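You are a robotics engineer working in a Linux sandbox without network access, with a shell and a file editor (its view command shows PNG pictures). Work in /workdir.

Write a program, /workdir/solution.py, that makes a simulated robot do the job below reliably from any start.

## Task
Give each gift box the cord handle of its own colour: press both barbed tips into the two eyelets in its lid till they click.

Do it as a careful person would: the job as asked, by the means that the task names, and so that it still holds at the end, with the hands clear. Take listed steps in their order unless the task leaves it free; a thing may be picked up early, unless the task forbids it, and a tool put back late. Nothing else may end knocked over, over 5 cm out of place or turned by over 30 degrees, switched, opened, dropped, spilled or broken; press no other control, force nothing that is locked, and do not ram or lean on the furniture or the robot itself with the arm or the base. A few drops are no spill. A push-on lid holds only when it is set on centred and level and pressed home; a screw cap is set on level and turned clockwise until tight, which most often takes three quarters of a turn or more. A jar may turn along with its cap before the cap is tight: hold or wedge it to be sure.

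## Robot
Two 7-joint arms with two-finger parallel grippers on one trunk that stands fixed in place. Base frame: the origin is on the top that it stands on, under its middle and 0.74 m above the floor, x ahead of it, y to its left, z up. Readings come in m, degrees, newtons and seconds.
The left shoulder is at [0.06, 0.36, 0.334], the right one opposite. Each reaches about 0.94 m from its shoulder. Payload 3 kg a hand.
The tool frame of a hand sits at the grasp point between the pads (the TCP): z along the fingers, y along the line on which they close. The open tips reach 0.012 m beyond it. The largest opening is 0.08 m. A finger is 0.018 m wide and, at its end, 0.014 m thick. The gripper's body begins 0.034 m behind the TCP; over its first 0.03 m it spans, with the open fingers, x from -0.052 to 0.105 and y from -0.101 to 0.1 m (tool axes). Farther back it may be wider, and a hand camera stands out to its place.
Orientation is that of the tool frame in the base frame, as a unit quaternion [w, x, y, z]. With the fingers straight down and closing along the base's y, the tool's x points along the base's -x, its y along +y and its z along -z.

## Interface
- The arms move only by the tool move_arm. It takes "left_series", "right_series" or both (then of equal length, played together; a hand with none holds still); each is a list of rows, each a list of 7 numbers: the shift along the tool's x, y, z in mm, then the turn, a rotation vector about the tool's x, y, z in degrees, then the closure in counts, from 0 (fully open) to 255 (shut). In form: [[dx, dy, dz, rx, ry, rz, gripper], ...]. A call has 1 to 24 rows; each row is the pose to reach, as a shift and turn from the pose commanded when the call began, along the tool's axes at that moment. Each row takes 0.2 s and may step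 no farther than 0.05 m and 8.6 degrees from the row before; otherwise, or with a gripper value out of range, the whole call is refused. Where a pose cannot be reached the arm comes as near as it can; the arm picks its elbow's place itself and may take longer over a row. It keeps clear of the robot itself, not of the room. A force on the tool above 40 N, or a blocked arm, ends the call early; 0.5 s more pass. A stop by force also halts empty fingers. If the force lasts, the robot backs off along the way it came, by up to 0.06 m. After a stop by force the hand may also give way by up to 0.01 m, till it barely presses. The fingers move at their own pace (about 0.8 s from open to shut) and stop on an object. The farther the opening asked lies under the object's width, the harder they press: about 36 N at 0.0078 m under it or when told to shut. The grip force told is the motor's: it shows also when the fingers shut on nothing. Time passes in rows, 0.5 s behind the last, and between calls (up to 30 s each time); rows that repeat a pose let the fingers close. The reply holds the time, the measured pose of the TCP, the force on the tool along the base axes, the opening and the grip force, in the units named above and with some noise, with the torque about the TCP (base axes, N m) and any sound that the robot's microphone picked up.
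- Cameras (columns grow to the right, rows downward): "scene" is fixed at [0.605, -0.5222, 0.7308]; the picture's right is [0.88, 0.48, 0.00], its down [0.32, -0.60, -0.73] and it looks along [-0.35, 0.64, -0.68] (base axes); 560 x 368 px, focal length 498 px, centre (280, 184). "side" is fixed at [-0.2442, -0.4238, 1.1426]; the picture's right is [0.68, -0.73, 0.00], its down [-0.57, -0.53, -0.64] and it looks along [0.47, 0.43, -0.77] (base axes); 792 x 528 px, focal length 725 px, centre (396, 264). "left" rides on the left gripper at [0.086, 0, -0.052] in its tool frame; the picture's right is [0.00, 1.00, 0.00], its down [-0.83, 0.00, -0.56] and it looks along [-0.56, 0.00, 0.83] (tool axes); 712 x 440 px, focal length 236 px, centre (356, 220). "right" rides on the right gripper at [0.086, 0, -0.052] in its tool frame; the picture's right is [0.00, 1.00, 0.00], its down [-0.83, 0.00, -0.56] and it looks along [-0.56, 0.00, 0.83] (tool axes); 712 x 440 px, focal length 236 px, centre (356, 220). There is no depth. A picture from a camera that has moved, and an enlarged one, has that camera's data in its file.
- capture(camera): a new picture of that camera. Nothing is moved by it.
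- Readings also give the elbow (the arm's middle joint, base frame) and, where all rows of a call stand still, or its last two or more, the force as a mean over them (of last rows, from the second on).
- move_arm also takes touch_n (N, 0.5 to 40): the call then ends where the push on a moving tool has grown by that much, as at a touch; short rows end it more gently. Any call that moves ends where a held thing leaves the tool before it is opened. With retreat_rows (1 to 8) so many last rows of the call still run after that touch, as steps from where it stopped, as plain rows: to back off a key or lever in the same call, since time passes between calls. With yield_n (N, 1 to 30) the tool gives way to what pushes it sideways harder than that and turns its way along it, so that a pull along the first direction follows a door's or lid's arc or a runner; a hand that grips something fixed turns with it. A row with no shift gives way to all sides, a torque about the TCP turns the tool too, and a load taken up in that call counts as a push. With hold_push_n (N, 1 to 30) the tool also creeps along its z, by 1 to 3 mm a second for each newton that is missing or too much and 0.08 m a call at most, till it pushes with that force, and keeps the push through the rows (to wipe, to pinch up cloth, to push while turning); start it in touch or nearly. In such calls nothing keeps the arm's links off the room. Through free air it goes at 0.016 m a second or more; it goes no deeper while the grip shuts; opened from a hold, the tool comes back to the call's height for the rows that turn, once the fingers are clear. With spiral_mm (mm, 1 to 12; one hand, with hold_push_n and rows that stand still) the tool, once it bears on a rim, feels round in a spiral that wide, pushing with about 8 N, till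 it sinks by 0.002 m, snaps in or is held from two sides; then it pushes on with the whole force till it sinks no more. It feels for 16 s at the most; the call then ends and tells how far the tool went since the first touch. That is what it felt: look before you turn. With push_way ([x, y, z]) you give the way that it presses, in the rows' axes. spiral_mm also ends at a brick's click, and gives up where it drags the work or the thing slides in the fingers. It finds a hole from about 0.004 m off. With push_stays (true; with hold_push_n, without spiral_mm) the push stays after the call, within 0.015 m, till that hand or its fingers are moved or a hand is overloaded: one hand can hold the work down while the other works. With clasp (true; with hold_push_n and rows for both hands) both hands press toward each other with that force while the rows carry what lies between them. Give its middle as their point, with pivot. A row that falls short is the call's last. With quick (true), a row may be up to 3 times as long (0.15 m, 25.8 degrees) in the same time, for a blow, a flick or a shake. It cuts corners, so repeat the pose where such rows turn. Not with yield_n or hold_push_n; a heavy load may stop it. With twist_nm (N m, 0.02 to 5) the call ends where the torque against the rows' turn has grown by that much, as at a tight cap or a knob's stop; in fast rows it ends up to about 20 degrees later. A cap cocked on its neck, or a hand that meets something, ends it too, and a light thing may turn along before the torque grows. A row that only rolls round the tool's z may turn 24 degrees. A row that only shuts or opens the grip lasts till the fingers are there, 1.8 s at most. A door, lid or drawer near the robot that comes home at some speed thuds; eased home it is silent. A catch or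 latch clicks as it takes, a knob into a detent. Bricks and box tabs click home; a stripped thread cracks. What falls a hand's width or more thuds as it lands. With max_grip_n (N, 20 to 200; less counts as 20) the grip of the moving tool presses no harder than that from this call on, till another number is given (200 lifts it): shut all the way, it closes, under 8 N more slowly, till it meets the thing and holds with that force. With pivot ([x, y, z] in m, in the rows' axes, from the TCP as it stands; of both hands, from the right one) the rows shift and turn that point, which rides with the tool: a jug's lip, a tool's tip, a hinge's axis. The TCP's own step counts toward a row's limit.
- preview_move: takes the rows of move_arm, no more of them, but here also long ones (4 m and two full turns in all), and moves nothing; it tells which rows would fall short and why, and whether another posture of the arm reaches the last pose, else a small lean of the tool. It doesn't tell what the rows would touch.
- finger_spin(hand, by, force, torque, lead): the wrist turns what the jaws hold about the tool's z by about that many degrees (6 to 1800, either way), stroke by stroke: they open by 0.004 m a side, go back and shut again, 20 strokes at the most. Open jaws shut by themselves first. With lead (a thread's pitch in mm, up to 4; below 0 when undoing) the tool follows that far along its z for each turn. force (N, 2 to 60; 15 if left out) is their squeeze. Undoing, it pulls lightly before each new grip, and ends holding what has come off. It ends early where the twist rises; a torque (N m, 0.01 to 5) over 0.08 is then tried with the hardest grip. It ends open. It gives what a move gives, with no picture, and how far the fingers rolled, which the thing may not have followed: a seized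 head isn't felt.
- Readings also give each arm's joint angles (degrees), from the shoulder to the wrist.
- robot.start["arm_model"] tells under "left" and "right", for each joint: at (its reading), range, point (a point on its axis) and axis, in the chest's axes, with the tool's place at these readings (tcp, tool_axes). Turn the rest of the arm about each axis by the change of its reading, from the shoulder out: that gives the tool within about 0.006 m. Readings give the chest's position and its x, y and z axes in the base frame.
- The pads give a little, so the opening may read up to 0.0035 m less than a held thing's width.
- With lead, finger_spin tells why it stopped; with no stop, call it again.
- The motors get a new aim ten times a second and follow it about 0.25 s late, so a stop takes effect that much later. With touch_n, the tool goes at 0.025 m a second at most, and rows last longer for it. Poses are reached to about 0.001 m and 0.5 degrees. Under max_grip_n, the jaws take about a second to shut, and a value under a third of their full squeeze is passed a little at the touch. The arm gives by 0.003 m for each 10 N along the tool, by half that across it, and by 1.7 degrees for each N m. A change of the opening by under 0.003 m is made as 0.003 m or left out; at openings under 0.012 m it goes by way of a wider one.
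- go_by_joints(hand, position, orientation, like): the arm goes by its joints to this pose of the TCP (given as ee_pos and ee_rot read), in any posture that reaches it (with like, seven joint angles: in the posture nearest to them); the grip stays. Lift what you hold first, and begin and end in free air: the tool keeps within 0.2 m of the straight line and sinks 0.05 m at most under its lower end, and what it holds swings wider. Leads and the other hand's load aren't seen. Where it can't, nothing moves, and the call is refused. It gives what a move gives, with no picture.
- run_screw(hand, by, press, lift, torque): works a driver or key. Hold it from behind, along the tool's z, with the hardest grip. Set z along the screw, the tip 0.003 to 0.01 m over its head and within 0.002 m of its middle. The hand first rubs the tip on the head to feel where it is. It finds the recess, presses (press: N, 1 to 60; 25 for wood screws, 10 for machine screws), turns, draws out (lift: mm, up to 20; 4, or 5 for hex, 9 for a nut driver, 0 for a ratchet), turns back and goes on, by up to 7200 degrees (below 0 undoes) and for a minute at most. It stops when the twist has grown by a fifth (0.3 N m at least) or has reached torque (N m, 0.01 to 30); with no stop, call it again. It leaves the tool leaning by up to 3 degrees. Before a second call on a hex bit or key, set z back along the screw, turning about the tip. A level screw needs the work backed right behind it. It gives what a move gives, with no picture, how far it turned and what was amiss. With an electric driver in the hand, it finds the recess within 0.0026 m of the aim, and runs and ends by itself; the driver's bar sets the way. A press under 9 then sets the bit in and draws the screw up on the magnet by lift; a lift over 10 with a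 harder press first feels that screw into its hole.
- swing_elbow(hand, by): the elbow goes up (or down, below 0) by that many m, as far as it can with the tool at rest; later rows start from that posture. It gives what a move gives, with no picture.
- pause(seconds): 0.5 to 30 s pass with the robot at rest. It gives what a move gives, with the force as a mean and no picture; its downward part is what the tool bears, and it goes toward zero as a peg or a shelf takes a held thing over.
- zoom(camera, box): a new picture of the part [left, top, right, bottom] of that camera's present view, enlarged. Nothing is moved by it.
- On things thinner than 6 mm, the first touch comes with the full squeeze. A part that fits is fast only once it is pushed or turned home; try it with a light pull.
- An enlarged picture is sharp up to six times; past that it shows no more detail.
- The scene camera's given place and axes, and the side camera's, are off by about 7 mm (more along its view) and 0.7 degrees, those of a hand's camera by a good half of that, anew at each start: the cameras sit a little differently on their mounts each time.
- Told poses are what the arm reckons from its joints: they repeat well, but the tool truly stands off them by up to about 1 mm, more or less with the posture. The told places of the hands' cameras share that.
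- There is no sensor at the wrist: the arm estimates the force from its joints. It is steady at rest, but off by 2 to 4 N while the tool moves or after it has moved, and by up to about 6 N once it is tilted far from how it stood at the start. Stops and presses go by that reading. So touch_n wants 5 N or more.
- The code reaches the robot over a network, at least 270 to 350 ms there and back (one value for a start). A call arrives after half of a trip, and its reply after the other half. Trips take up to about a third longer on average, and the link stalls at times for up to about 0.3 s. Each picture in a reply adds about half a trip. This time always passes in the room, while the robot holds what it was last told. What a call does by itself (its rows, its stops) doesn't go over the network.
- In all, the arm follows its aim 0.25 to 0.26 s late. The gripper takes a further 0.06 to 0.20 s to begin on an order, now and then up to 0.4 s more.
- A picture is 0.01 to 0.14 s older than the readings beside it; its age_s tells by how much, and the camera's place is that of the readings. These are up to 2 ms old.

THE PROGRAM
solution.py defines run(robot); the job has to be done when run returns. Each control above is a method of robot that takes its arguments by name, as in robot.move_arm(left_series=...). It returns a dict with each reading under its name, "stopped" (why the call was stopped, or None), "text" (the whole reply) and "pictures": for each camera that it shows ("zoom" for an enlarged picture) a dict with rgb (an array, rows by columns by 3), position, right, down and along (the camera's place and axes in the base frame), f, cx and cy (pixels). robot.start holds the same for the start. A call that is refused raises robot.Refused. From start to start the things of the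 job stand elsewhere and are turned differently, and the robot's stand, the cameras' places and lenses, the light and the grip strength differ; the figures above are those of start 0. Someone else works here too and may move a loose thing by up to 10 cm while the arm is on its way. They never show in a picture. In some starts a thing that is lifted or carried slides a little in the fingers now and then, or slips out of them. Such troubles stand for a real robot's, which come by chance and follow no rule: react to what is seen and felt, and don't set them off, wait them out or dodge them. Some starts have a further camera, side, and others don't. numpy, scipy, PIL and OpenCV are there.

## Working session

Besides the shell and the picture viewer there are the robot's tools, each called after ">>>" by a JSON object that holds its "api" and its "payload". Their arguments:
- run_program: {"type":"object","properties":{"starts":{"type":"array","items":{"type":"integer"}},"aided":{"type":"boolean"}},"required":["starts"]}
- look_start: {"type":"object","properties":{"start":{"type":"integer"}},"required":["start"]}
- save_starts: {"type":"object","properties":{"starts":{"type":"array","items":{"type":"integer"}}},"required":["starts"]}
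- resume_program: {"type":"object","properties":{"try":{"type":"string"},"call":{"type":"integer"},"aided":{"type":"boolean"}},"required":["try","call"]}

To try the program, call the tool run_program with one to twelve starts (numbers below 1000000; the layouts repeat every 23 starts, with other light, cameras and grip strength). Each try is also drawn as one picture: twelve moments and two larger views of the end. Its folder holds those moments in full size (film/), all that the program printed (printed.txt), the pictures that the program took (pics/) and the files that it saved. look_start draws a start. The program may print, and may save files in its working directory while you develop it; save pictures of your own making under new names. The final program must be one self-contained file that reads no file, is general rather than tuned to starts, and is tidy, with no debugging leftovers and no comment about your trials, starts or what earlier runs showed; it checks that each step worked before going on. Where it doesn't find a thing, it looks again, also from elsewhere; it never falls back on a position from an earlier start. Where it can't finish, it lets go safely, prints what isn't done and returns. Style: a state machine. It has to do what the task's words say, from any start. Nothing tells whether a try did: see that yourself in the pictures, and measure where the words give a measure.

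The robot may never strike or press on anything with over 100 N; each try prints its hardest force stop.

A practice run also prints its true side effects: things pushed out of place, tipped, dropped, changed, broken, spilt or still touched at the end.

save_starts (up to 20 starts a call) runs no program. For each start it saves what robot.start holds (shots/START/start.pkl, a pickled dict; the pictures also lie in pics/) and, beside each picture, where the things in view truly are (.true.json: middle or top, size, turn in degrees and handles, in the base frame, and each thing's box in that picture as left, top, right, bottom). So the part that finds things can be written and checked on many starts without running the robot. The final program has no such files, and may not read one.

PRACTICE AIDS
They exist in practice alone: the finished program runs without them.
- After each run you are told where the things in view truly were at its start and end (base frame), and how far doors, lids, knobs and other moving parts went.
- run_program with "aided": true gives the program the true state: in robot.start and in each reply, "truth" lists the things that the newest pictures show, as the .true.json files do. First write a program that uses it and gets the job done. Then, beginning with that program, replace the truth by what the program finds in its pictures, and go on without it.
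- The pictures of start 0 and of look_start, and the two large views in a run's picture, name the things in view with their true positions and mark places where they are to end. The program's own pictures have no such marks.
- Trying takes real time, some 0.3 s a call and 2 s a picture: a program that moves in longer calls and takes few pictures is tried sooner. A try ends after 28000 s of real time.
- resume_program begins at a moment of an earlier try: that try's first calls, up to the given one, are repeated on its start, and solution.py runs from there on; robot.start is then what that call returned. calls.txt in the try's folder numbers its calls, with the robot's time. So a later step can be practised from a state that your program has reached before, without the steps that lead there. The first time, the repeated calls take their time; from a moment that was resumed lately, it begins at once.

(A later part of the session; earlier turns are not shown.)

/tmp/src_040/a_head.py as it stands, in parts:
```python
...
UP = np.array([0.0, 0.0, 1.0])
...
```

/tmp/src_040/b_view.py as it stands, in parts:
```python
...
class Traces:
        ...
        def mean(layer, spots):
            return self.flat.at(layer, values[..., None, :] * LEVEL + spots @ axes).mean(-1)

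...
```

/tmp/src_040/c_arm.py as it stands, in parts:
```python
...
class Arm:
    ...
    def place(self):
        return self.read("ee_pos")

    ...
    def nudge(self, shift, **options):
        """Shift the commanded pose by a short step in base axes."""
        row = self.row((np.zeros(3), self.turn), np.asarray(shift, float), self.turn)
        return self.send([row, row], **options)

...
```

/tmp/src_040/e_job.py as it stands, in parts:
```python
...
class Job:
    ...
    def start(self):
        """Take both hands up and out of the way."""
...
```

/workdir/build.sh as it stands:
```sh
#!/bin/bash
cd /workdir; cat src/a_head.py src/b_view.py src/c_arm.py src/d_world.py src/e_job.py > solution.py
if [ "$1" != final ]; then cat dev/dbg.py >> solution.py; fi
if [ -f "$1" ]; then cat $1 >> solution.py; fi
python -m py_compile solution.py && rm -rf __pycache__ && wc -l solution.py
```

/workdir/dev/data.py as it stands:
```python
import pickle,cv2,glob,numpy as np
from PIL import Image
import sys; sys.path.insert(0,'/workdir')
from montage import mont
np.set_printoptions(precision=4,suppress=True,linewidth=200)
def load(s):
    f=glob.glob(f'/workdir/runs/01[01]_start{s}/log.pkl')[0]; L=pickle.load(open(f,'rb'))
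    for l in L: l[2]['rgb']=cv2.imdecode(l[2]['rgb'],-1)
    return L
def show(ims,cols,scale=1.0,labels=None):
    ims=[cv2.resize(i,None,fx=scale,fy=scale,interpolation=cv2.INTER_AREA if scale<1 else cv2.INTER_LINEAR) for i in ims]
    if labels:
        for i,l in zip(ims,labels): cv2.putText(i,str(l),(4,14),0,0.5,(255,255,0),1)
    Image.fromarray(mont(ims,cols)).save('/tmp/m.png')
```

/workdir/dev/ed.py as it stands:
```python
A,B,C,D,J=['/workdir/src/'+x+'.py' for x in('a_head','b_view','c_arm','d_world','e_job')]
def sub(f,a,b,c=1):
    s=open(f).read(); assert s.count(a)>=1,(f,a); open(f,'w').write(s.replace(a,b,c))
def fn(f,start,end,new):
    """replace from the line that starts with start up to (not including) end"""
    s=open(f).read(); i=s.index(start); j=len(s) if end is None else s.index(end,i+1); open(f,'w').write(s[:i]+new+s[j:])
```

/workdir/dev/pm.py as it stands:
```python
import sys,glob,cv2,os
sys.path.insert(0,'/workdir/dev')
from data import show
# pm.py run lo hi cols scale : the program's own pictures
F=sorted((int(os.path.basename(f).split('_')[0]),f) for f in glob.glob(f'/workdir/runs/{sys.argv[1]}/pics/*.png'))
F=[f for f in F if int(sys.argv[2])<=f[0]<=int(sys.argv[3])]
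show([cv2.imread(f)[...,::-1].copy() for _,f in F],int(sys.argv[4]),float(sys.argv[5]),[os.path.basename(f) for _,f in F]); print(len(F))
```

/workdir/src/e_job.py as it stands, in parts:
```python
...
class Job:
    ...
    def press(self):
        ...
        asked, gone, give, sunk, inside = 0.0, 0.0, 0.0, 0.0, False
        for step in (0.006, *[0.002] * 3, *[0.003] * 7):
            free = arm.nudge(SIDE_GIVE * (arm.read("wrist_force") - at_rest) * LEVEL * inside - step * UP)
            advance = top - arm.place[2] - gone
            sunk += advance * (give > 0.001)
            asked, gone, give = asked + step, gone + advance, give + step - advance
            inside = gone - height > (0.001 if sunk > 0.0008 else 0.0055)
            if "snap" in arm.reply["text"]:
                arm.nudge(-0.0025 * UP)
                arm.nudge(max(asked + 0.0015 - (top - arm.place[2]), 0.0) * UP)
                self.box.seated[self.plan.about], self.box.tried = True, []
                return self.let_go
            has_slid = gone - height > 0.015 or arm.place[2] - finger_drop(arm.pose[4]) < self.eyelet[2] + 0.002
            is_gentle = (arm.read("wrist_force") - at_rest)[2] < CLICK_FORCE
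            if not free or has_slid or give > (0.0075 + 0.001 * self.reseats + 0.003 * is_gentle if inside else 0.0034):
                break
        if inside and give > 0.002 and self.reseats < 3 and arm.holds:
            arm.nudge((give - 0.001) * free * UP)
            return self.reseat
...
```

>>> {"api": "resume_program", "payload": {"try": "041_start242", "call": 309}}

```text
start 242: the program ran to its end; ended at 562 s after 0 calls; force stops 1, the hardest at 40 N; side effects: none; picture: runs/045_start242/film.png
truly, at the start (base frame, m): purple cord handle middle [0.277, -0.117, 0.003]; purple cord tip middle [0.335, -0.112, 0.007], turned -86.0 degrees; purple cord tip middle [0.339, -0.171, 0.007], turned -86.0 degrees; pink cord handle middle [0.158, -0.179, 0.003]; pink cord tip middle [0.221, -0.137, 0.007], turned -80.0 degrees; pink cord tip middle [0.232, -0.196, 0.007], turned -80.0 degrees; green cord handle middle [0.184, 0.073, 0.003]; green cord tip middle [0.241, 0.124, 0.007], turned -72.0 degrees; green cord tip middle [0.26, 0.067, 0.007], turned -72.0 degrees; green gift box middle [0.433, -0.278, 0.03], turned -84.0 degrees; purple gift box middle [0.446, 0.076, 0.03], turned -81.0 degrees; handle chart middle [0.603, -0.107, 0.113], turned -87.0 degrees; pink gift box middle [0.427, -0.105, 0.03], turned -80.0 degrees; green webbing roll middle [0.625, -0.53, 0.013], turned -90.0 degrees; purple cord spool middle [0.635, 0.38, 0.045], turned -90.0 degrees
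truly, at the end (base frame, m): purple cord handle middle [0.389, 0.139, 0.033]; purple cord tip middle [0.34, 0.232, 0.006], turned 55.0 degrees; purple cord tip middle [0.44, 0.112, 0.066], turned 21.0 degrees; pink cord handle middle [0.443, -0.095, 0.07]; pink cord tip middle [0.421, -0.07, 0.066], turned 19.0 degrees; pink cord tip middle [0.434, -0.141, 0.066], turned 28.0 degrees; green cord handle middle [0.421, -0.304, 0.073]; green cord tip middle [0.429, -0.242, 0.066], turned 111.0 degrees; green cord tip middle [0.437, -0.314, 0.066], turned 54.0 degrees; purple gift box middle [0.446, 0.076, 0.03], turned -81.0 degrees; purple cord spool middle [0.635, 0.38, 0.045], turned -90.0 degrees; pink gift box middle [0.427, -0.105, 0.03], turned -80.0 degrees; handle chart middle [0.603, -0.107, 0.113], turned -87.0 degrees
None ['left_ee_pos: [0.2992, 0.3599, 0.6855]', 'left_joint angles: [0.1, -40.1, -0.1, 100.1, 0.1, 120.0, -0.1]', 'right_ee_pos: [0.3518, 0.2249, 0.022]', 'right_joint angles: [41.3, 50.2, 16.1, 96.8, 44.8, 46.4, 51.8]', 'stops so far: 1, the hardest at 40 N']
```

```bash
cd /workdir && cat > solution.py <<'EOF'
def run(robot):
    print(robot.start.get("stopped"), [l for l in robot.start.get("text", "").split("\n") if "stop" in l or "ee_pos" in l or "joint angles" in l or "wrist_force" in l or "heard" in l or "snap" in l])
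EOF
python dev/pm.py 041_start242 237 310 6 0.45
```

```text
28
```

>>> {"api": "resume_program", "payload": {"try": "041_start242", "call": 280}}

```text
start 242: the program ran to its end; ended at 506 s after 0 calls; force stops 1, the hardest at 40 N; side effects: gb purple box is still touched; gb purple cord right is still touched; picture: runs/046_start242/film.png
truly, at the start (base frame, m): purple cord handle middle [0.277, -0.117, 0.003]; purple cord tip middle [0.335, -0.112, 0.007], turned -86.0 degrees; purple cord tip middle [0.339, -0.171, 0.007], turned -86.0 degrees; pink cord handle middle [0.158, -0.179, 0.003]; pink cord tip middle [0.221, -0.137, 0.007], turned -80.0 degrees; pink cord tip middle [0.232, -0.196, 0.007], turned -80.0 degrees; green cord handle middle [0.184, 0.073, 0.003]; green cord tip middle [0.241, 0.124, 0.007], turned -72.0 degrees; green cord tip middle [0.26, 0.067, 0.007], turned -72.0 degrees; green gift box middle [0.433, -0.278, 0.03], turned -84.0 degrees; purple gift box middle [0.446, 0.076, 0.03], turned -81.0 degrees; handle chart middle [0.603, -0.107, 0.113], turned -87.0 degrees; pink gift box middle [0.427, -0.105, 0.03], turned -80.0 degrees; green webbing roll middle [0.625, -0.53, 0.013], turned -90.0 degrees; purple cord spool middle [0.635, 0.38, 0.045], turned -90.0 degrees
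truly, at the end (base frame, m): purple cord handle middle [0.386, 0.081, 0.035]; purple cord tip middle [0.286, 0.093, 0.007], turned 102.0 degrees; purple cord tip middle [0.441, 0.111, 0.066], turned 21.0 degrees; pink cord handle middle [0.443, -0.095, 0.07]; pink cord tip middle [0.421, -0.07, 0.066], turned 19.0 degrees; pink cord tip middle [0.434, -0.141, 0.066], turned 28.0 degrees; green cord handle middle [0.421, -0.304, 0.073]; green cord tip middle [0.429, -0.242, 0.066], turned 111.0 degrees; green cord tip middle [0.437, -0.314, 0.066], turned 54.0 degrees; purple gift box middle [0.446, 0.076, 0.03], turned -81.0 degrees; pink gift box middle [0.427, -0.105, 0.03], turned -80.0 degrees; handle chart middle [0.603, -0.107, 0.113], turned -87.0 degrees; purple cord spool middle [0.635, 0.38, 0.045], turned -90.0 degrees; green gift box middle [0.433, -0.278, 0.03], turned -84.0 degrees
stopped in row 2 (left hand): the force on the tool passed its limit at 40 N (the readings are from after the stop); the commanded pose is now the measured one ['left_ee_pos: [0.4381, 0.1201, 0.0752]', 'left_wrist_force: [0.0, 0.5, 1.0]', 'left_joint angles: [-8.7, 18.6, 34.2, 146.2, 122.0, 28.2, -167.3]', 'right_ee_pos: [0.2992, -0.3602, 0.6859]', 'right_wrist_force: [-0.8, -0.2, -0.5]', 'right_joint angles: [0.0, -39.9, -0.1, 99.9, 0.0, 120.1, -0.1]', 'stops so far: 1, the hardest at 40 N', 'stopped in row 2 (left hand): the force on the tool passed its limit at 40 N (the readings are from after the stop); the commanded pose is now the measured one']
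```

```bash
cd /workdir && python - <<'EOF'
import sys; sys.path.insert(0,'dev')
from ed import *
sub(J,"""                arm.nudge(-0.0025 * UP)
                arm.nudge(max(asked + 0.0015 - (top - arm.place[2]), 0.0) * UP)
""","""                home = np.clip(0.006 - give, 0.0, 0.0025)
                if free and arm.nudge(-home * UP):
                    arm.nudge(max(asked + home - 0.001 - (top - arm.place[2]), 0.0) * UP)
""")
EOF
cat >> dev/x30.py <<'EOF'
print('give at the click, after the push; force after the push')
G=[]
for r in rows:
    st=r['steps']; k=[i for i,s in enumerate(st) if s[2]]
    if k and k[0]+1<len(st):
        k=k[0]; a=np.cumsum(steps)[k]
        G.append((1000*(a-(r['z0']-st[k][0])),1000*(st[k][0]-st[k+1][0]),st[k][1]-r['F0'],st[k+1][1]-r['F0']))
G=np.array(G)
for p in (0,5,25,50,75,95,99,100): print(p,np.percentile(G,p,axis=0).round(1))
for lo,hi in ((-5,2),(2,3.5),(3.5,5),(5,6),(6,20)):
    m=(G[:,0]>=lo)&(G[:,0]<hi); print(lo,hi,m.sum(),'advance in the push: mean %.2f max %.2f'%(G[m,1].mean(),G[m,1].max()),'force after max %.0f'%G[m,3].max())
EOF
python dev/x30.py | tail -14; ./build.sh final; awk 'length>120' solution.py; grep -n "def press" -A42 solution.py
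```

```text
give at the click, after the push; force after the push
0 [1.5 0.  5.5 8.6]
5 [ 2.2  0.   7.7 12. ]
25 [ 3.   0.   9.2 15.2]
50 [ 3.4  0.1 10.7 17.6]
75 [ 3.9  0.2 12.7 19.7]
95 [ 5.3  1.3 15.2 23. ]
99 [ 6.4  1.6 17.1 26.2]
100 [ 7.2  1.6 24.4 36.2]
-5 2 10 advance in the push: mean 1.07 max 1.60 force after max 17
2 3.5 129 advance in the push: mean 0.31 max 1.60 force after max 25
3.5 5 88 advance in the push: mean 0.10 max 0.90 force after max 27
5 6 6 advance in the push: mean 0.05 max 0.10 force after max 18
6 20 8 advance in the push: mean 0.08 max 0.30 force after max 36
1839 solution.py
1718:    def press(self):
1719-        """Push down in short steps till the barb clicks.
1720-
1721-        The arm's give tells how hard it bears. The lid stops the barb dead; in the eyelet it sinks on under the load.
1722-        """
1723-        arm = self.arm
1724-        top, at_rest = arm.place[2], arm.read("wrist_force")
1725-        height = top + (arm.turn @ self.hold.nose)[2] - self.eyelet[2]
1726-        asked, gone, give, sunk, inside = 0.0, 0.0, 0.0, 0.0, False
1727-        for step in (0.006, *[0.002] * 3, *[0.003] * 7):
1728-            free = arm.nudge(SIDE_GIVE * (arm.read("wrist_force") - at_rest) * LEVEL * inside - step * UP)
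1729-            advance = top - arm.place[2] - gone
1730-            sunk += advance * (give > 0.001)
1731-            asked, gone, give = asked + step, gone + advance, give + step - advance
1732-            inside = gone - height > (0.001 if sunk > 0.0008 else 0.0055)
1733-            if "snap" in arm.reply["text"]:
1734-                home = np.clip(0.006 - give, 0.0, 0.0025)
1735-                if free and arm.nudge(-home * UP):
1736-                    arm.nudge(max(asked + home - 0.001 - (top - arm.place[2]), 0.0) * UP)
1737-                self.box.seated[self.plan.about], self.box.tried = True, []
1738-                return self.let_go
1739-            has_slid = gone - height > 0.015 or arm.place[2] - finger_drop(arm.pose[4]) < self.eyelet[2] + 0.002
1740-            is_gentle = (arm.read("wrist_force") - at_rest)[2] < CLICK_FORCE
1741-            if not free or has_slid or give > (0.0075 + 0.001 * self.reseats + 0.003 * is_gentle if inside else 0.0034):
1742-                break
1743-        if inside and give > 0.002 and self.reseats < 3 and arm.holds:
1744-            arm.nudge((give - 0.001) * free * UP)
1745-            return self.reseat
1746-        arm.nudge((asked + max(AIM_HEIGHT - height, 0.0)) * UP)
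1747-        self.misses += 1
1748-        self.felt_lid = self.eyelet[2] + height - gone
1749-        if inside or self.misses == len(SEARCH) or abs(self.felt_lid - LID_Z) > 0.007:
1750-            self.box.tried.append(self.plan)
1751-            return self.mishap(self.put_away)
1752-        is_news = not self.looks or abs(self.felt_lid - self.eyelet[2]) > 0.0012
1753-        return self.look_again if is_news and self.looks < 3 else self.aim
1754-
1755-    def look_again(self):
1756-        """After a miss, measure the eyelet anew from straight above, at the height where the lid was felt."""
1757-        self.eyelet, self.misses, self.looks = np.r_[self.eyelet[:2], self.felt_lid], 0, self.looks + 1
1758-        if self.glide([self.over_eyelet(0.07)], stride=0.02) and self.sight_eyelet(self.arm.look(self.eyelet, 0.03)):
1759-            return self.line_up if self.glide(self.way_to_hover(), stride=0.02) else self.another_way()
1760-        return self.mishap(self.another_way())
```

```bash
cd /workdir && cp solution.py /tmp/final_047.py && cp -r src /tmp/src_047
```

```text
(no output)
```

>>> {"api": "run_program", "payload": {"starts": [1000,1001,1002,1003,1004,1005,1006,1007,1008,1009,1010,1011]}}

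```text
start 1000: the program ran to its end; ended at 588 s after 330 calls; force stops 0; side effects: none; picture: runs/047_start1000/film.png
truly, at the start (base frame, m): purple cord handle middle [0.265, 0.048, 0.003]; purple cord tip middle [0.339, 0.062, 0.007], turned -102.0 degrees; purple cord tip middle [0.326, 0.003, 0.007], turned -102.0 degrees; pink cord handle middle [0.219, -0.096, 0.003]; pink cord tip middle [0.289, -0.068, 0.007], turned -91.0 degrees; pink cord tip middle [0.288, -0.128, 0.007], turned -91.0 degrees; green cord handle middle [0.187, 0.163, 0.003]; green cord tip middle [0.261, 0.179, 0.007], turned -101.0 degrees; green cord tip middle [0.249, 0.12, 0.007], turned -101.0 degrees; purple gift box middle [0.453, 0.222, 0.03], turned -117.0 degrees; green gift box middle [0.447, -0.123, 0.03], turned -80.0 degrees; handle chart middle [0.624, 0.049, 0.113], turned -87.0 degrees; pink gift box middle [0.46, 0.029, 0.03], turned -94.0 degrees; purple cord spool middle [0.635, 0.48, 0.045], turned -90.0 degrees; green webbing roll middle [0.625, -0.43, 0.013], turned -90.0 degrees
truly, at the end (base frame, m): purple cord handle middle [0.485, 0.216, 0.063]; purple cord tip middle [0.437, 0.191, 0.066], turned 149.0 degrees; purple cord tip middle [0.47, 0.255, 0.066], turned -43.0 degrees; pink cord handle middle [0.492, 0.036, 0.063]; pink cord tip middle [0.463, 0.065, 0.066], turned 152.0 degrees; pink cord tip middle [0.458, -0.007, 0.066], turned 38.0 degrees; green cord handle middle [0.467, -0.13, 0.072]; green cord tip middle [0.441, -0.087, 0.066], turned 146.0 degrees; green cord tip middle [0.453, -0.159, 0.066], turned 170.0 degrees

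start 1001: the program ran to its end; ended at 666 s after 366 calls; force stops 0; side effects: none; picture: runs/047_start1001/film.png
truly, at the start (base frame, m): purple cord handle middle [0.277, -0.117, 0.003]; purple cord tip middle [0.335, -0.112, 0.007], turned -86.0 degrees; purple cord tip middle [0.339, -0.171, 0.007], turned -86.0 degrees; pink cord handle middle [0.158, -0.179, 0.003]; pink cord tip middle [0.221, -0.137, 0.007], turned -80.0 degrees; pink cord tip middle [0.232, -0.196, 0.007], turned -80.0 degrees; green cord handle middle [0.184, 0.073, 0.003]; green cord tip middle [0.241, 0.124, 0.007], turned -72.0 degrees; green cord tip middle [0.26, 0.067, 0.007], turned -72.0 degrees; green gift box middle [0.433, -0.278, 0.03], turned -84.0 degrees; handle chart middle [0.603, -0.107, 0.113], turned -87.0 degrees; pink gift box middle [0.427, -0.105, 0.03], turned -80.0 degrees; purple gift box middle [0.446, 0.076, 0.03], turned -81.0 degrees; green webbing roll middle [0.625, -0.53, 0.013], turned -90.0 degrees; purple cord spool middle [0.635, 0.38, 0.045], turned -90.0 degrees
truly, at the end (base frame, m): purple cord handle middle [0.477, 0.07, 0.066]; purple cord tip middle [0.452, 0.04, 0.066], turned -128.0 degrees; purple cord tip middle [0.44, 0.111, 0.066], turned -14.0 degrees; pink cord handle middle [0.433, -0.12, 0.074]; pink cord tip middle [0.433, -0.141, 0.066], turned -70.0 degrees; pink cord tip middle [0.421, -0.07, 0.066], turned 172.0 degrees; green cord handle middle [0.413, -0.305, 0.068]; green cord tip middle [0.429, -0.242, 0.066], turned 105.0 degrees; green cord tip middle [0.437, -0.314, 0.066], turned 49.0 degrees

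start 1002: the program ran to its end; ended at 796 s after 438 calls; force stops 0; side effects: none; picture: runs/047_start1002/film.png
truly, at the start (base frame, m): purple cord handle middle [0.265, 0.043, 0.003]; purple cord tip middle [0.337, 0.083, 0.007], turned -107.0 degrees; purple cord tip middle [0.319, 0.026, 0.007], turned -107.0 degrees; pink cord handle middle [0.258, -0.054, 0.003]; pink cord tip middle [0.328, -0.024, 0.007], turned -91.0 degrees; pink cord tip middle [0.328, -0.084, 0.007], turned -91.0 degrees; green cord handle middle [0.143, 0.092, 0.003]; green cord tip middle [0.199, 0.143, 0.007], turned -71.0 degrees; green cord tip middle [0.218, 0.086, 0.007], turned -71.0 degrees; purple gift box middle [0.428, 0.214, 0.03], turned -86.0 degrees; handle chart middle [0.602, 0.053, 0.113], turned -89.0 degrees; green gift box middle [0.428, -0.127, 0.03], turned -118.0 degrees; pink gift box middle [0.453, 0.033, 0.03], turned -84.0 degrees; green webbing roll middle [0.625, -0.43, 0.013], turned -90.0 degrees; purple cord spool middle [0.635, 0.48, 0.045], turned -90.0 degrees
truly, at the end (base frame, m): purple cord handle middle [0.461, 0.222, 0.063]; purple cord tip middle [0.426, 0.251, 0.066], turned 37.0 degrees; purple cord tip middle [0.43, 0.178, 0.066], turned 122.0 degrees; pink cord handle middle [0.469, 0.04, 0.075]; pink cord tip middle [0.457, -0.002, 0.066], turned 54.0 degrees; pink cord tip middle [0.449, 0.069, 0.066], turned 53.0 degrees; green cord handle middle [0.439, -0.143, 0.072]; green cord tip middle [0.411, -0.159, 0.066], turned -169.0 degrees; green cord tip middle [0.444, -0.094, 0.066], turned -74.0 degrees

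start 1003: the program ran to its end; ended at 629 s after 370 calls; force stops 0; side effects: none; picture: runs/047_start1003/film.png
truly, at the start (base frame, m): purple cord handle middle [0.215, 0.026, 0.003]; purple cord tip middle [0.291, 0.024, 0.007], turned -115.0 degrees; purple cord tip middle [0.266, -0.031, 0.007], turned -115.0 degrees; pink cord handle middle [0.161, -0.075, 0.003]; pink cord tip middle [0.235, -0.092, 0.007], turned -126.0 degrees; pink cord tip middle [0.2, -0.14, 0.007], turned -126.0 degrees; green cord handle middle [0.174, 0.179, 0.003]; green cord tip middle [0.229, 0.232, 0.007], turned -69.0 degrees; green cord tip middle [0.25, 0.176, 0.007], turned -69.0 degrees; handle chart middle [0.567, 0.075, 0.113], turned -88.0 degrees; purple gift box middle [0.382, 0.265, 0.03], turned -93.0 degrees; purple cord spool middle [0.585, 0.53, 0.045], turned -90.0 degrees; green gift box middle [0.347, -0.12, 0.03], turned -83.0 degrees; pink gift box middle [0.408, 0.079, 0.03], turned -105.0 degrees; green webbing roll middle [0.575, -0.38, 0.013], turned -90.0 degrees
truly, at the end (base frame, m): purple cord handle middle [0.413, 0.277, 0.063]; purple cord tip middle [0.384, 0.301, 0.066], turned -108.0 degrees; purple cord tip middle [0.38, 0.23, 0.066], turned 158.0 degrees; pink cord handle middle [0.424, 0.078, 0.074]; pink cord tip middle [0.398, 0.044, 0.066], turned 29.0 degrees; pink cord tip middle [0.418, 0.114, 0.066], turned 19.0 degrees; green cord handle middle [0.364, -0.127, 0.072]; green cord tip middle [0.342, -0.084, 0.066], turned 130.0 degrees; green cord tip middle [0.351, -0.156, 0.066], turned -128.0 degrees

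start 1004: the program ran to its end; ended at 631 s after 351 calls; force stops 0; side effects: none; picture: runs/047_start1004/film.png
truly, at the start (base frame, m): purple cord handle middle [0.235, 0.057, 0.003]; purple cord tip middle [0.296, 0.113, 0.007], turned -95.0 degrees; purple cord tip middle [0.29, 0.053, 0.007], turned -95.0 degrees; pink cord handle middle [0.173, -0.1, 0.003]; pink cord tip middle [0.24, -0.063, 0.007], turned -84.0 degrees; pink cord tip middle [0.245, -0.123, 0.007], turned -84.0 degrees; green cord handle middle [0.15, 0.179, 0.003]; green cord tip middle [0.225, 0.184, 0.007], turned -109.0 degrees; green cord tip middle [0.205, 0.128, 0.007], turned -109.0 degrees; handle chart middle [0.602, -0.03, 0.113], turned -91.0 degrees; purple gift box middle [0.439, 0.232, 0.03], turned -100.0 degrees; green gift box middle [0.435, -0.135, 0.03], turned -89.0 degrees; pink gift box middle [0.418, 0.035, 0.03], turned -117.0 degrees; purple cord spool middle [0.635, 0.48, 0.045], turned -90.0 degrees; green webbing roll middle [0.625, -0.43, 0.013], turned -90.0 degrees
truly, at the end (base frame, m): purple cord handle middle [0.472, 0.241, 0.065]; purple cord tip middle [0.433, 0.197, 0.066], turned 148.0 degrees; purple cord tip middle [0.445, 0.268, 0.066], turned 1.0 degrees; pink cord handle middle [0.448, 0.032, 0.065]; pink cord tip middle [0.434, 0.067, 0.066], turned -163.0 degrees; pink cord tip middle [0.402, 0.003, 0.066], turned 158.0 degrees; green cord handle middle [0.466, -0.133, 0.063]; green cord tip middle [0.436, -0.171, 0.066], turned 139.0 degrees; green cord tip middle [0.433, -0.099, 0.066], turned -18.0 degrees

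start 1005: the program ran to its end; ended at 601 s after 349 calls; force stops 0; side effects: none; picture: runs/047_start1005/film.png
truly, at the start (base frame, m): purple cord handle middle [0.21, 0.098, 0.003]; purple cord tip middle [0.279, 0.131, 0.007], turned -87.0 degrees; purple cord tip middle [0.281, 0.071, 0.007], turned -87.0 degrees; pink cord handle middle [0.231, -0.028, 0.003]; pink cord tip middle [0.291, 0.017, 0.007], turned -77.0 degrees; pink cord tip middle [0.305, -0.042, 0.007], turned -77.0 degrees; green cord handle middle [0.211, 0.185, 0.003]; green cord tip middle [0.253, 0.248, 0.007], turned -58.0 degrees; green cord tip middle [0.286, 0.197, 0.007], turned -58.0 degrees; handle chart middle [0.621, 0.066, 0.113], turned -87.0 degrees; purple cord spool middle [0.635, 0.53, 0.045], turned -90.0 degrees; pink gift box middle [0.45, 0.066, 0.03], turned -93.0 degrees; purple gift box middle [0.417, 0.258, 0.03], turned -74.0 degrees; green gift box middle [0.4, -0.109, 0.03], turned -80.0 degrees
truly, at the end (base frame, m): purple cord handle middle [0.434, 0.264, 0.076]; purple cord tip middle [0.407, 0.293, 0.066], turned 170.0 degrees; purple cord tip middle [0.427, 0.223, 0.066], turned 49.0 degrees; pink cord handle middle [0.467, 0.059, 0.074]; pink cord tip middle [0.452, 0.102, 0.066], turned 157.0 degrees; pink cord tip middle [0.448, 0.03, 0.066], turned 133.0 degrees; green cord handle middle [0.42, -0.116, 0.072]; green cord tip middle [0.394, -0.073, 0.066], turned 88.0 degrees; green cord tip middle [0.406, -0.144, 0.066], turned -152.0 degrees; pink gift box middle [0.45, 0.066, 0.03], turned -93.0 degrees; green gift box middle [0.4, -0.109, 0.03], turned -80.0 degrees; handle chart middle [0.621, 0.066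, 0.113], turned -87.0 degrees

start 1006: the program ran to its end; ended at 674 s after 371 calls; force stops 0; side effects: none; picture: runs/047_start1006/film.png
truly, at the start (base frame, m): purple cord handle middle [0.25, -0.017, 0.003]; purple cord tip middle [0.315, 0.022, 0.007], turned -82.0 degrees; purple cord tip middle [0.323, -0.037, 0.007], turned -82.0 degrees; pink cord handle middle [0.125, -0.003, 0.003]; pink cord tip middle [0.2, 0.01, 0.007], turned -103.0 degrees; pink cord tip middle [0.186, -0.048, 0.007], turned -103.0 degrees; green cord handle middle [0.152, 0.22, 0.003]; green cord tip middle [0.222, 0.249, 0.007], turned -91.0 degrees; green cord tip middle [0.221, 0.189, 0.007], turned -91.0 degrees; handle chart middle [0.598, -0.044, 0.113], turned -82.0 degrees; purple cord spool middle [0.635, 0.53, 0.045], turned -90.0 degrees; purple gift box middle [0.424, 0.289, 0.03], turned -85.0 degrees; green gift box middle [0.408, -0.078, 0.03], turned -98.0 degrees; pink gift box middle [0.4, 0.107, 0.03], turned -83.0 degrees; green webbing roll middle [0.625, -0.38, 0.013], turned -90.0 degrees
truly, at the end (base frame, m): purple cord handle middle [0.439, 0.295, 0.076]; purple cord tip middle [0.42, 0.325, 0.066], turned 138.0 degrees; purple cord tip middle [0.427, 0.253, 0.066], turned 49.0 degrees; pink cord handle middle [0.413, 0.113, 0.076]; pink cord tip middle [0.405, 0.072, 0.066], turned 99.0 degrees; pink cord tip middle [0.396, 0.143, 0.066], turned -82.0 degrees; green cord handle middle [0.384, -0.075, 0.072]; green cord tip middle [0.413, -0.042, 0.066], turned -118.0 degrees; green cord tip middle [0.403, -0.114, 0.066], turned 158.0 degrees

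start 1007: the program ran to its end; ended at 550 s after 314 calls; force stops 0; side effects: none; picture: runs/047_start1007/film.png
truly, at the start (base frame, m): purple cord handle middle [0.235, -0.041, 0.003]; purple cord tip middle [0.301, -0.003, 0.007], turned -83.0 degrees; purple cord tip middle [0.308, -0.063, 0.007], turned -83.0 degrees; pink cord handle middle [0.234, -0.118, 0.003]; pink cord tip middle [0.31, -0.121, 0.007], turned -115.0 degrees; pink cord tip middle [0.284, -0.175, 0.007], turned -115.0 degrees; green cord handle middle [0.17, 0.115, 0.003]; green cord tip middle [0.238, 0.149, 0.007], turned -87.0 degrees; green cord tip middle [0.241, 0.089, 0.007], turned -87.0 degrees; handle chart middle [0.594, -0.047, 0.113], turned -95.0 degrees; purple cord spool middle [0.635, 0.48, 0.045], turned -90.0 degrees; green gift box middle [0.424, -0.196, 0.03], turned -101.0 degrees; pink gift box middle [0.397, 0.009, 0.03], turned -84.0 degrees; purple gift box middle [0.412, 0.173, 0.03], turned -104.0 degrees; green webbing roll middle [0.625, -0.43, 0.013], turned -90.0 degrees
truly, at the end (base frame, m): purple cord handle middle [0.443, 0.165, 0.063]; purple cord tip middle [0.404, 0.138, 0.066], turned -154.0 degrees; purple cord tip middle [0.421, 0.208, 0.066], turned 20.0 degrees; pink cord handle middle [0.429, 0.017, 0.064]; pink cord tip middle [0.393, 0.045, 0.066], turned 61.0 degrees; pink cord tip middle [0.4, -0.027, 0.066], turned 154.0 degrees; green cord handle middle [0.454, -0.198, 0.062]; green cord tip middle [0.432, -0.161, 0.066], turned -165.0 degrees; green cord tip middle [0.418, -0.231, 0.066], turned 167.0 degrees

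start 1008: the program ran to its end; ended at 604 s after 343 calls; force stops 0; side effects: none; picture: runs/047_start1008/film.png
truly, at the start (base frame, m): purple cord handle middle [0.265, -0.02, 0.003]; purple cord tip middle [0.325, 0.026, 0.006], turned -76.0 degrees; purple cord tip middle [0.34, -0.031, 0.006], turned -74.0 degrees; pink cord handle middle [0.218, -0.076, 0.003]; pink cord tip middle [0.295, -0.081, 0.006], turned -112.0 degrees; pink cord tip middle [0.264, -0.135, 0.006], turned -123.0 degrees; green cord handle middle [0.204, 0.214, 0.003]; green cord tip middle [0.279, 0.225, 0.007], turned -105.0 degrees; green cord tip middle [0.264, 0.167, 0.007], turned -105.0 degrees; handle chart middle [0.612, 0.044, 0.113], turned -91.0 degrees; purple gift box middle [0.455, 0.215, 0.03], turned -90.0 degrees; green gift box middle [0.453, -0.134, 0.03], turned -82.0 degrees; pink gift box middle [0.434, 0.047, 0.03], turned -96.0 degrees; purple cord spool middle [0.635, 0.53, 0.045], turned -90.0 degrees; green webbing roll middle [0.625, -0.38, 0.013], turned -90.0 degrees
truly, at the end (base frame, m): purple cord handle middle [0.47, 0.213, 0.074]; purple cord tip middle [0.455, 0.252, 0.066], turned 108.0 degrees; purple cord tip middle [0.455, 0.18, 0.066], turned -27.0 degrees; pink cord handle middle [0.439, 0.054, 0.075]; pink cord tip middle [0.431, 0.011, 0.066], turned 174.0 degrees; pink cord tip middle [0.438, 0.083, 0.066], turned -39.0 degrees; green cord handle middle [0.484, -0.131, 0.062]; green cord tip middle [0.448, -0.098, 0.066], turned 165.0 degrees; green cord tip middle [0.458, -0.17, 0.066], turned 130.0 degrees

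start 1009: the program ran to its end; ended at 593 s after 337 calls; force stops 0; side effects: none; picture: runs/047_start1009/film.png
truly, at the start (base frame, m): purple cord handle middle [0.203, -0.028, 0.003]; purple cord tip middle [0.274, -0.002, 0.007], turned -93.0 degrees; purple cord tip middle [0.27, -0.062, 0.007], turned -93.0 degrees; pink cord handle middle [0.202, -0.117, 0.003]; pink cord tip middle [0.278, -0.117, 0.007], turned -113.0 degrees; pink cord tip middle [0.254, -0.172, 0.007], turned -113.0 degrees; green cord handle middle [0.135, 0.1, 0.003]; green cord tip middle [0.21, 0.091, 0.007], turned -120.0 degrees; green cord tip middle [0.18, 0.039, 0.007], turned -120.0 degrees; green gift box middle [0.401, -0.258, 0.03], turned -75.0 degrees; handle chart middle [0.568, -0.011, 0.113], turned -93.0 degrees; green webbing roll middle [0.575, -0.53, 0.013], turned -90.0 degrees; purple gift box middle [0.376, 0.094, 0.03], turned -75.0 degrees; pink gift box middle [0.407, -0.102, 0.03], turned -98.0 degrees; purple cord spool middle [0.585, 0.38, 0.045], turned -90.0 degrees
truly, at the end (base frame, m): purple cord handle middle [0.356, 0.09, 0.072]; purple cord tip middle [0.385, 0.059, 0.066], turned -115.0 degrees; purple cord tip middle [0.366, 0.128, 0.066], turned -20.0 degrees; pink cord handle middle [0.418, -0.111, 0.077]; pink cord tip middle [0.402, -0.138, 0.066], turned 33.0 degrees; pink cord tip middle [0.412, -0.066, 0.066], turned -75.0 degrees; green cord handle middle [0.433, -0.252, 0.062]; green cord tip middle [0.411, -0.293, 0.066], turned -144.0 degrees; green cord tip middle [0.392, -0.224, 0.066], turned 53.0 degrees

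start 1010: the program ran to its end; ended at 617 s after 340 calls; force stops 0; side effects: none; picture: runs/047_start1010/film.png
truly, at the start (base frame, m): purple cord handle middle [0.242, -0.078, 0.003]; purple cord tip middle [0.317, -0.089, 0.007], turned -122.0 degrees; purple cord tip middle [0.286, -0.14, 0.007], turned -122.0 degrees; pink cord handle middle [0.239, -0.231, 0.003]; pink cord tip middle [0.314, -0.241, 0.007], turned -121.0 degrees; pink cord tip middle [0.284, -0.293, 0.007], turned -121.0 degrees; green cord handle middle [0.238, 0.013, 0.003]; green cord tip middle [0.311, 0.034, 0.007], turned -97.0 degrees; green cord tip middle [0.304, -0.026, 0.007], turned -97.0 degrees; green gift box middle [0.403, -0.24, 0.03], turned -96.0 degrees; purple gift box middle [0.467, 0.089, 0.03], turned -73.0 degrees; handle chart middle [0.632, -0.072, 0.113], turned -90.0 degrees; pink gift box middle [0.409, -0.086, 0.03], turned -72.0 degrees; purple cord spool middle [0.635, 0.38, 0.045], turned -90.0 degrees
truly, at the end (base frame, m): purple cord handle middle [0.498, 0.093, 0.063]; purple cord tip middle [0.477, 0.055, 0.066], turned -173.0 degrees; purple cord tip middle [0.457, 0.124, 0.066], turned 10.0 degrees; pink cord handle middle [0.38, -0.067, 0.068]; pink cord tip middle [0.398, -0.052, 0.066], turned 152.0 degrees; pink cord tip middle [0.42, -0.12, 0.066], turned 141.0 degrees; green cord handle middle [0.418, -0.233, 0.075]; green cord tip middle [0.399, -0.276, 0.066], turned -152.0 degrees; green cord tip middle [0.407, -0.204, 0.066], turned -28.0 degrees

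start 1011: the program ran to its end; ended at 579 s after 343 calls; force stops 0; side effects: none; picture: runs/047_start1011/film.png
truly, at the start (base frame, m): purple cord handle middle [0.206, 0.13, 0.003]; purple cord tip middle [0.281, 0.138, 0.007], turned -107.0 degrees; purple cord tip middle [0.264, 0.081, 0.007], turned -107.0 degrees; pink cord handle middle [0.185, 0.003, 0.003]; pink cord tip middle [0.258, 0.022, 0.007], turned -98.0 degrees; pink cord tip middle [0.25, -0.037, 0.007], turned -98.0 degrees; green cord handle middle [0.167, 0.22, 0.003]; green cord tip middle [0.235, 0.255, 0.007], turned -86.0 degrees; green cord tip middle [0.239, 0.195, 0.007], turned -86.0 degrees; handle chart middle [0.596, 0.135, 0.113], turned -91.0 degrees; pink gift box middle [0.422, 0.102, 0.03], turned -92.0 degrees; purple cord spool middle [0.635, 0.58, 0.045], turned -90.0 degrees; green gift box middle [0.413, -0.098, 0.03], turned -107.0 degrees; purple gift box middle [0.421, 0.302, 0.03], turned -117.0 degrees; green webbing roll middle [0.625, -0.33, 0.013], turned -90.0 degrees
truly, at the end (base frame, m): purple cord handle middle [0.455, 0.296, 0.065]; purple cord tip middle [0.438, 0.334, 0.066], turned 72.0 degrees; purple cord tip middle [0.404, 0.27, 0.066], turned 151.0 degrees; pink cord handle middle [0.455, 0.1, 0.062]; pink cord tip middle [0.421, 0.066, 0.066], turned -153.0 degrees; pink cord tip middle [0.424, 0.137, 0.066], turned 40.0 degrees; green cord handle middle [0.446, -0.094, 0.068]; green cord tip middle [0.423, -0.064, 0.066], turned 83.0 degrees; green cord tip middle [0.403, -0.133, 0.066], turned -168.0 degrees
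```

```bash
cd /workdir && cat > dev/seq.py <<'EOF'
import sys,re,glob
# call patterns of final-build runs: m move, g joints, z zoom, c capture, p preview
for d in sorted(glob.glob('/workdir/runs/'+sys.argv[1])):
    s=''.join(l.split()[3][0] for l in open(d+'/calls.txt') if len(l.split())>3)
    takes=len(re.findall('zczmzm',s)); presses=len(re.findall('zm{7,}',s))
    print(d.split('/')[-1],len(s),'takes',takes,'long press runs',presses, s if len(sys.argv)>2 else '')
EOF
python dev/seq.py '047_*'; python dev/seq.py '047_start1002' 1; cat runs/047_*/printed.txt
```

```text
047_start1000 327 takes 6 long press runs 6 
047_start1001 361 takes 6 long press runs 6 
047_start1002 437 takes 7 long press runs 6 
047_start1003 370 takes 6 long press runs 7 
047_start1004 350 takes 6 long press runs 6 
047_start1005 348 takes 6 long press runs 6 
047_start1006 370 takes 6 long press runs 6 
047_start1007 313 takes 6 long press runs 6 
047_start1008 342 takes 6 long press runs 7 
047_start1009 336 takes 6 long press runs 7 
047_start1010 339 takes 6 long press runs 7 
047_start1011 343 takes 6 long press runs 7 
047_start1002 437 takes 7 long press runs 6 mmgggzgzgcgcgcgcggzgcgcgcgcgzggpmzczmzmmmzmzzcgpzzczmmmmmzzmzmzmmmmmmmmmmmmgzggpmzczmmgzgpmzczmzmmmmmzmzzcggpzzczmmmzzmzzcgpzzczmmmzzmzmzzcgpzzczzcggpmmmmzmmmzmzzcggpzzczmmmzzmzmzmmmmmmmmmmmmggzgpmzczmzmmmzmzzcgpzzczmmmmmzzmzmzmmmmzmzzmzmzmmmmmmmmmmmgzgpmzczmzmmmmmzmzzcggpmmmmmgzgpmzcmmmmmmmgzggpmzczmzmmmzmzzcgpzzczmmmzzmzmzmmmmmmmmmmmmgzgpmzczmzmmmzmzzcggggpzzczmmmmmzzmzmzmmmmmmmmmmmmggzggpmzczmzmmmzmzzcggpzzczmmmzzmzmzmmmmmmmmmmmmg
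```

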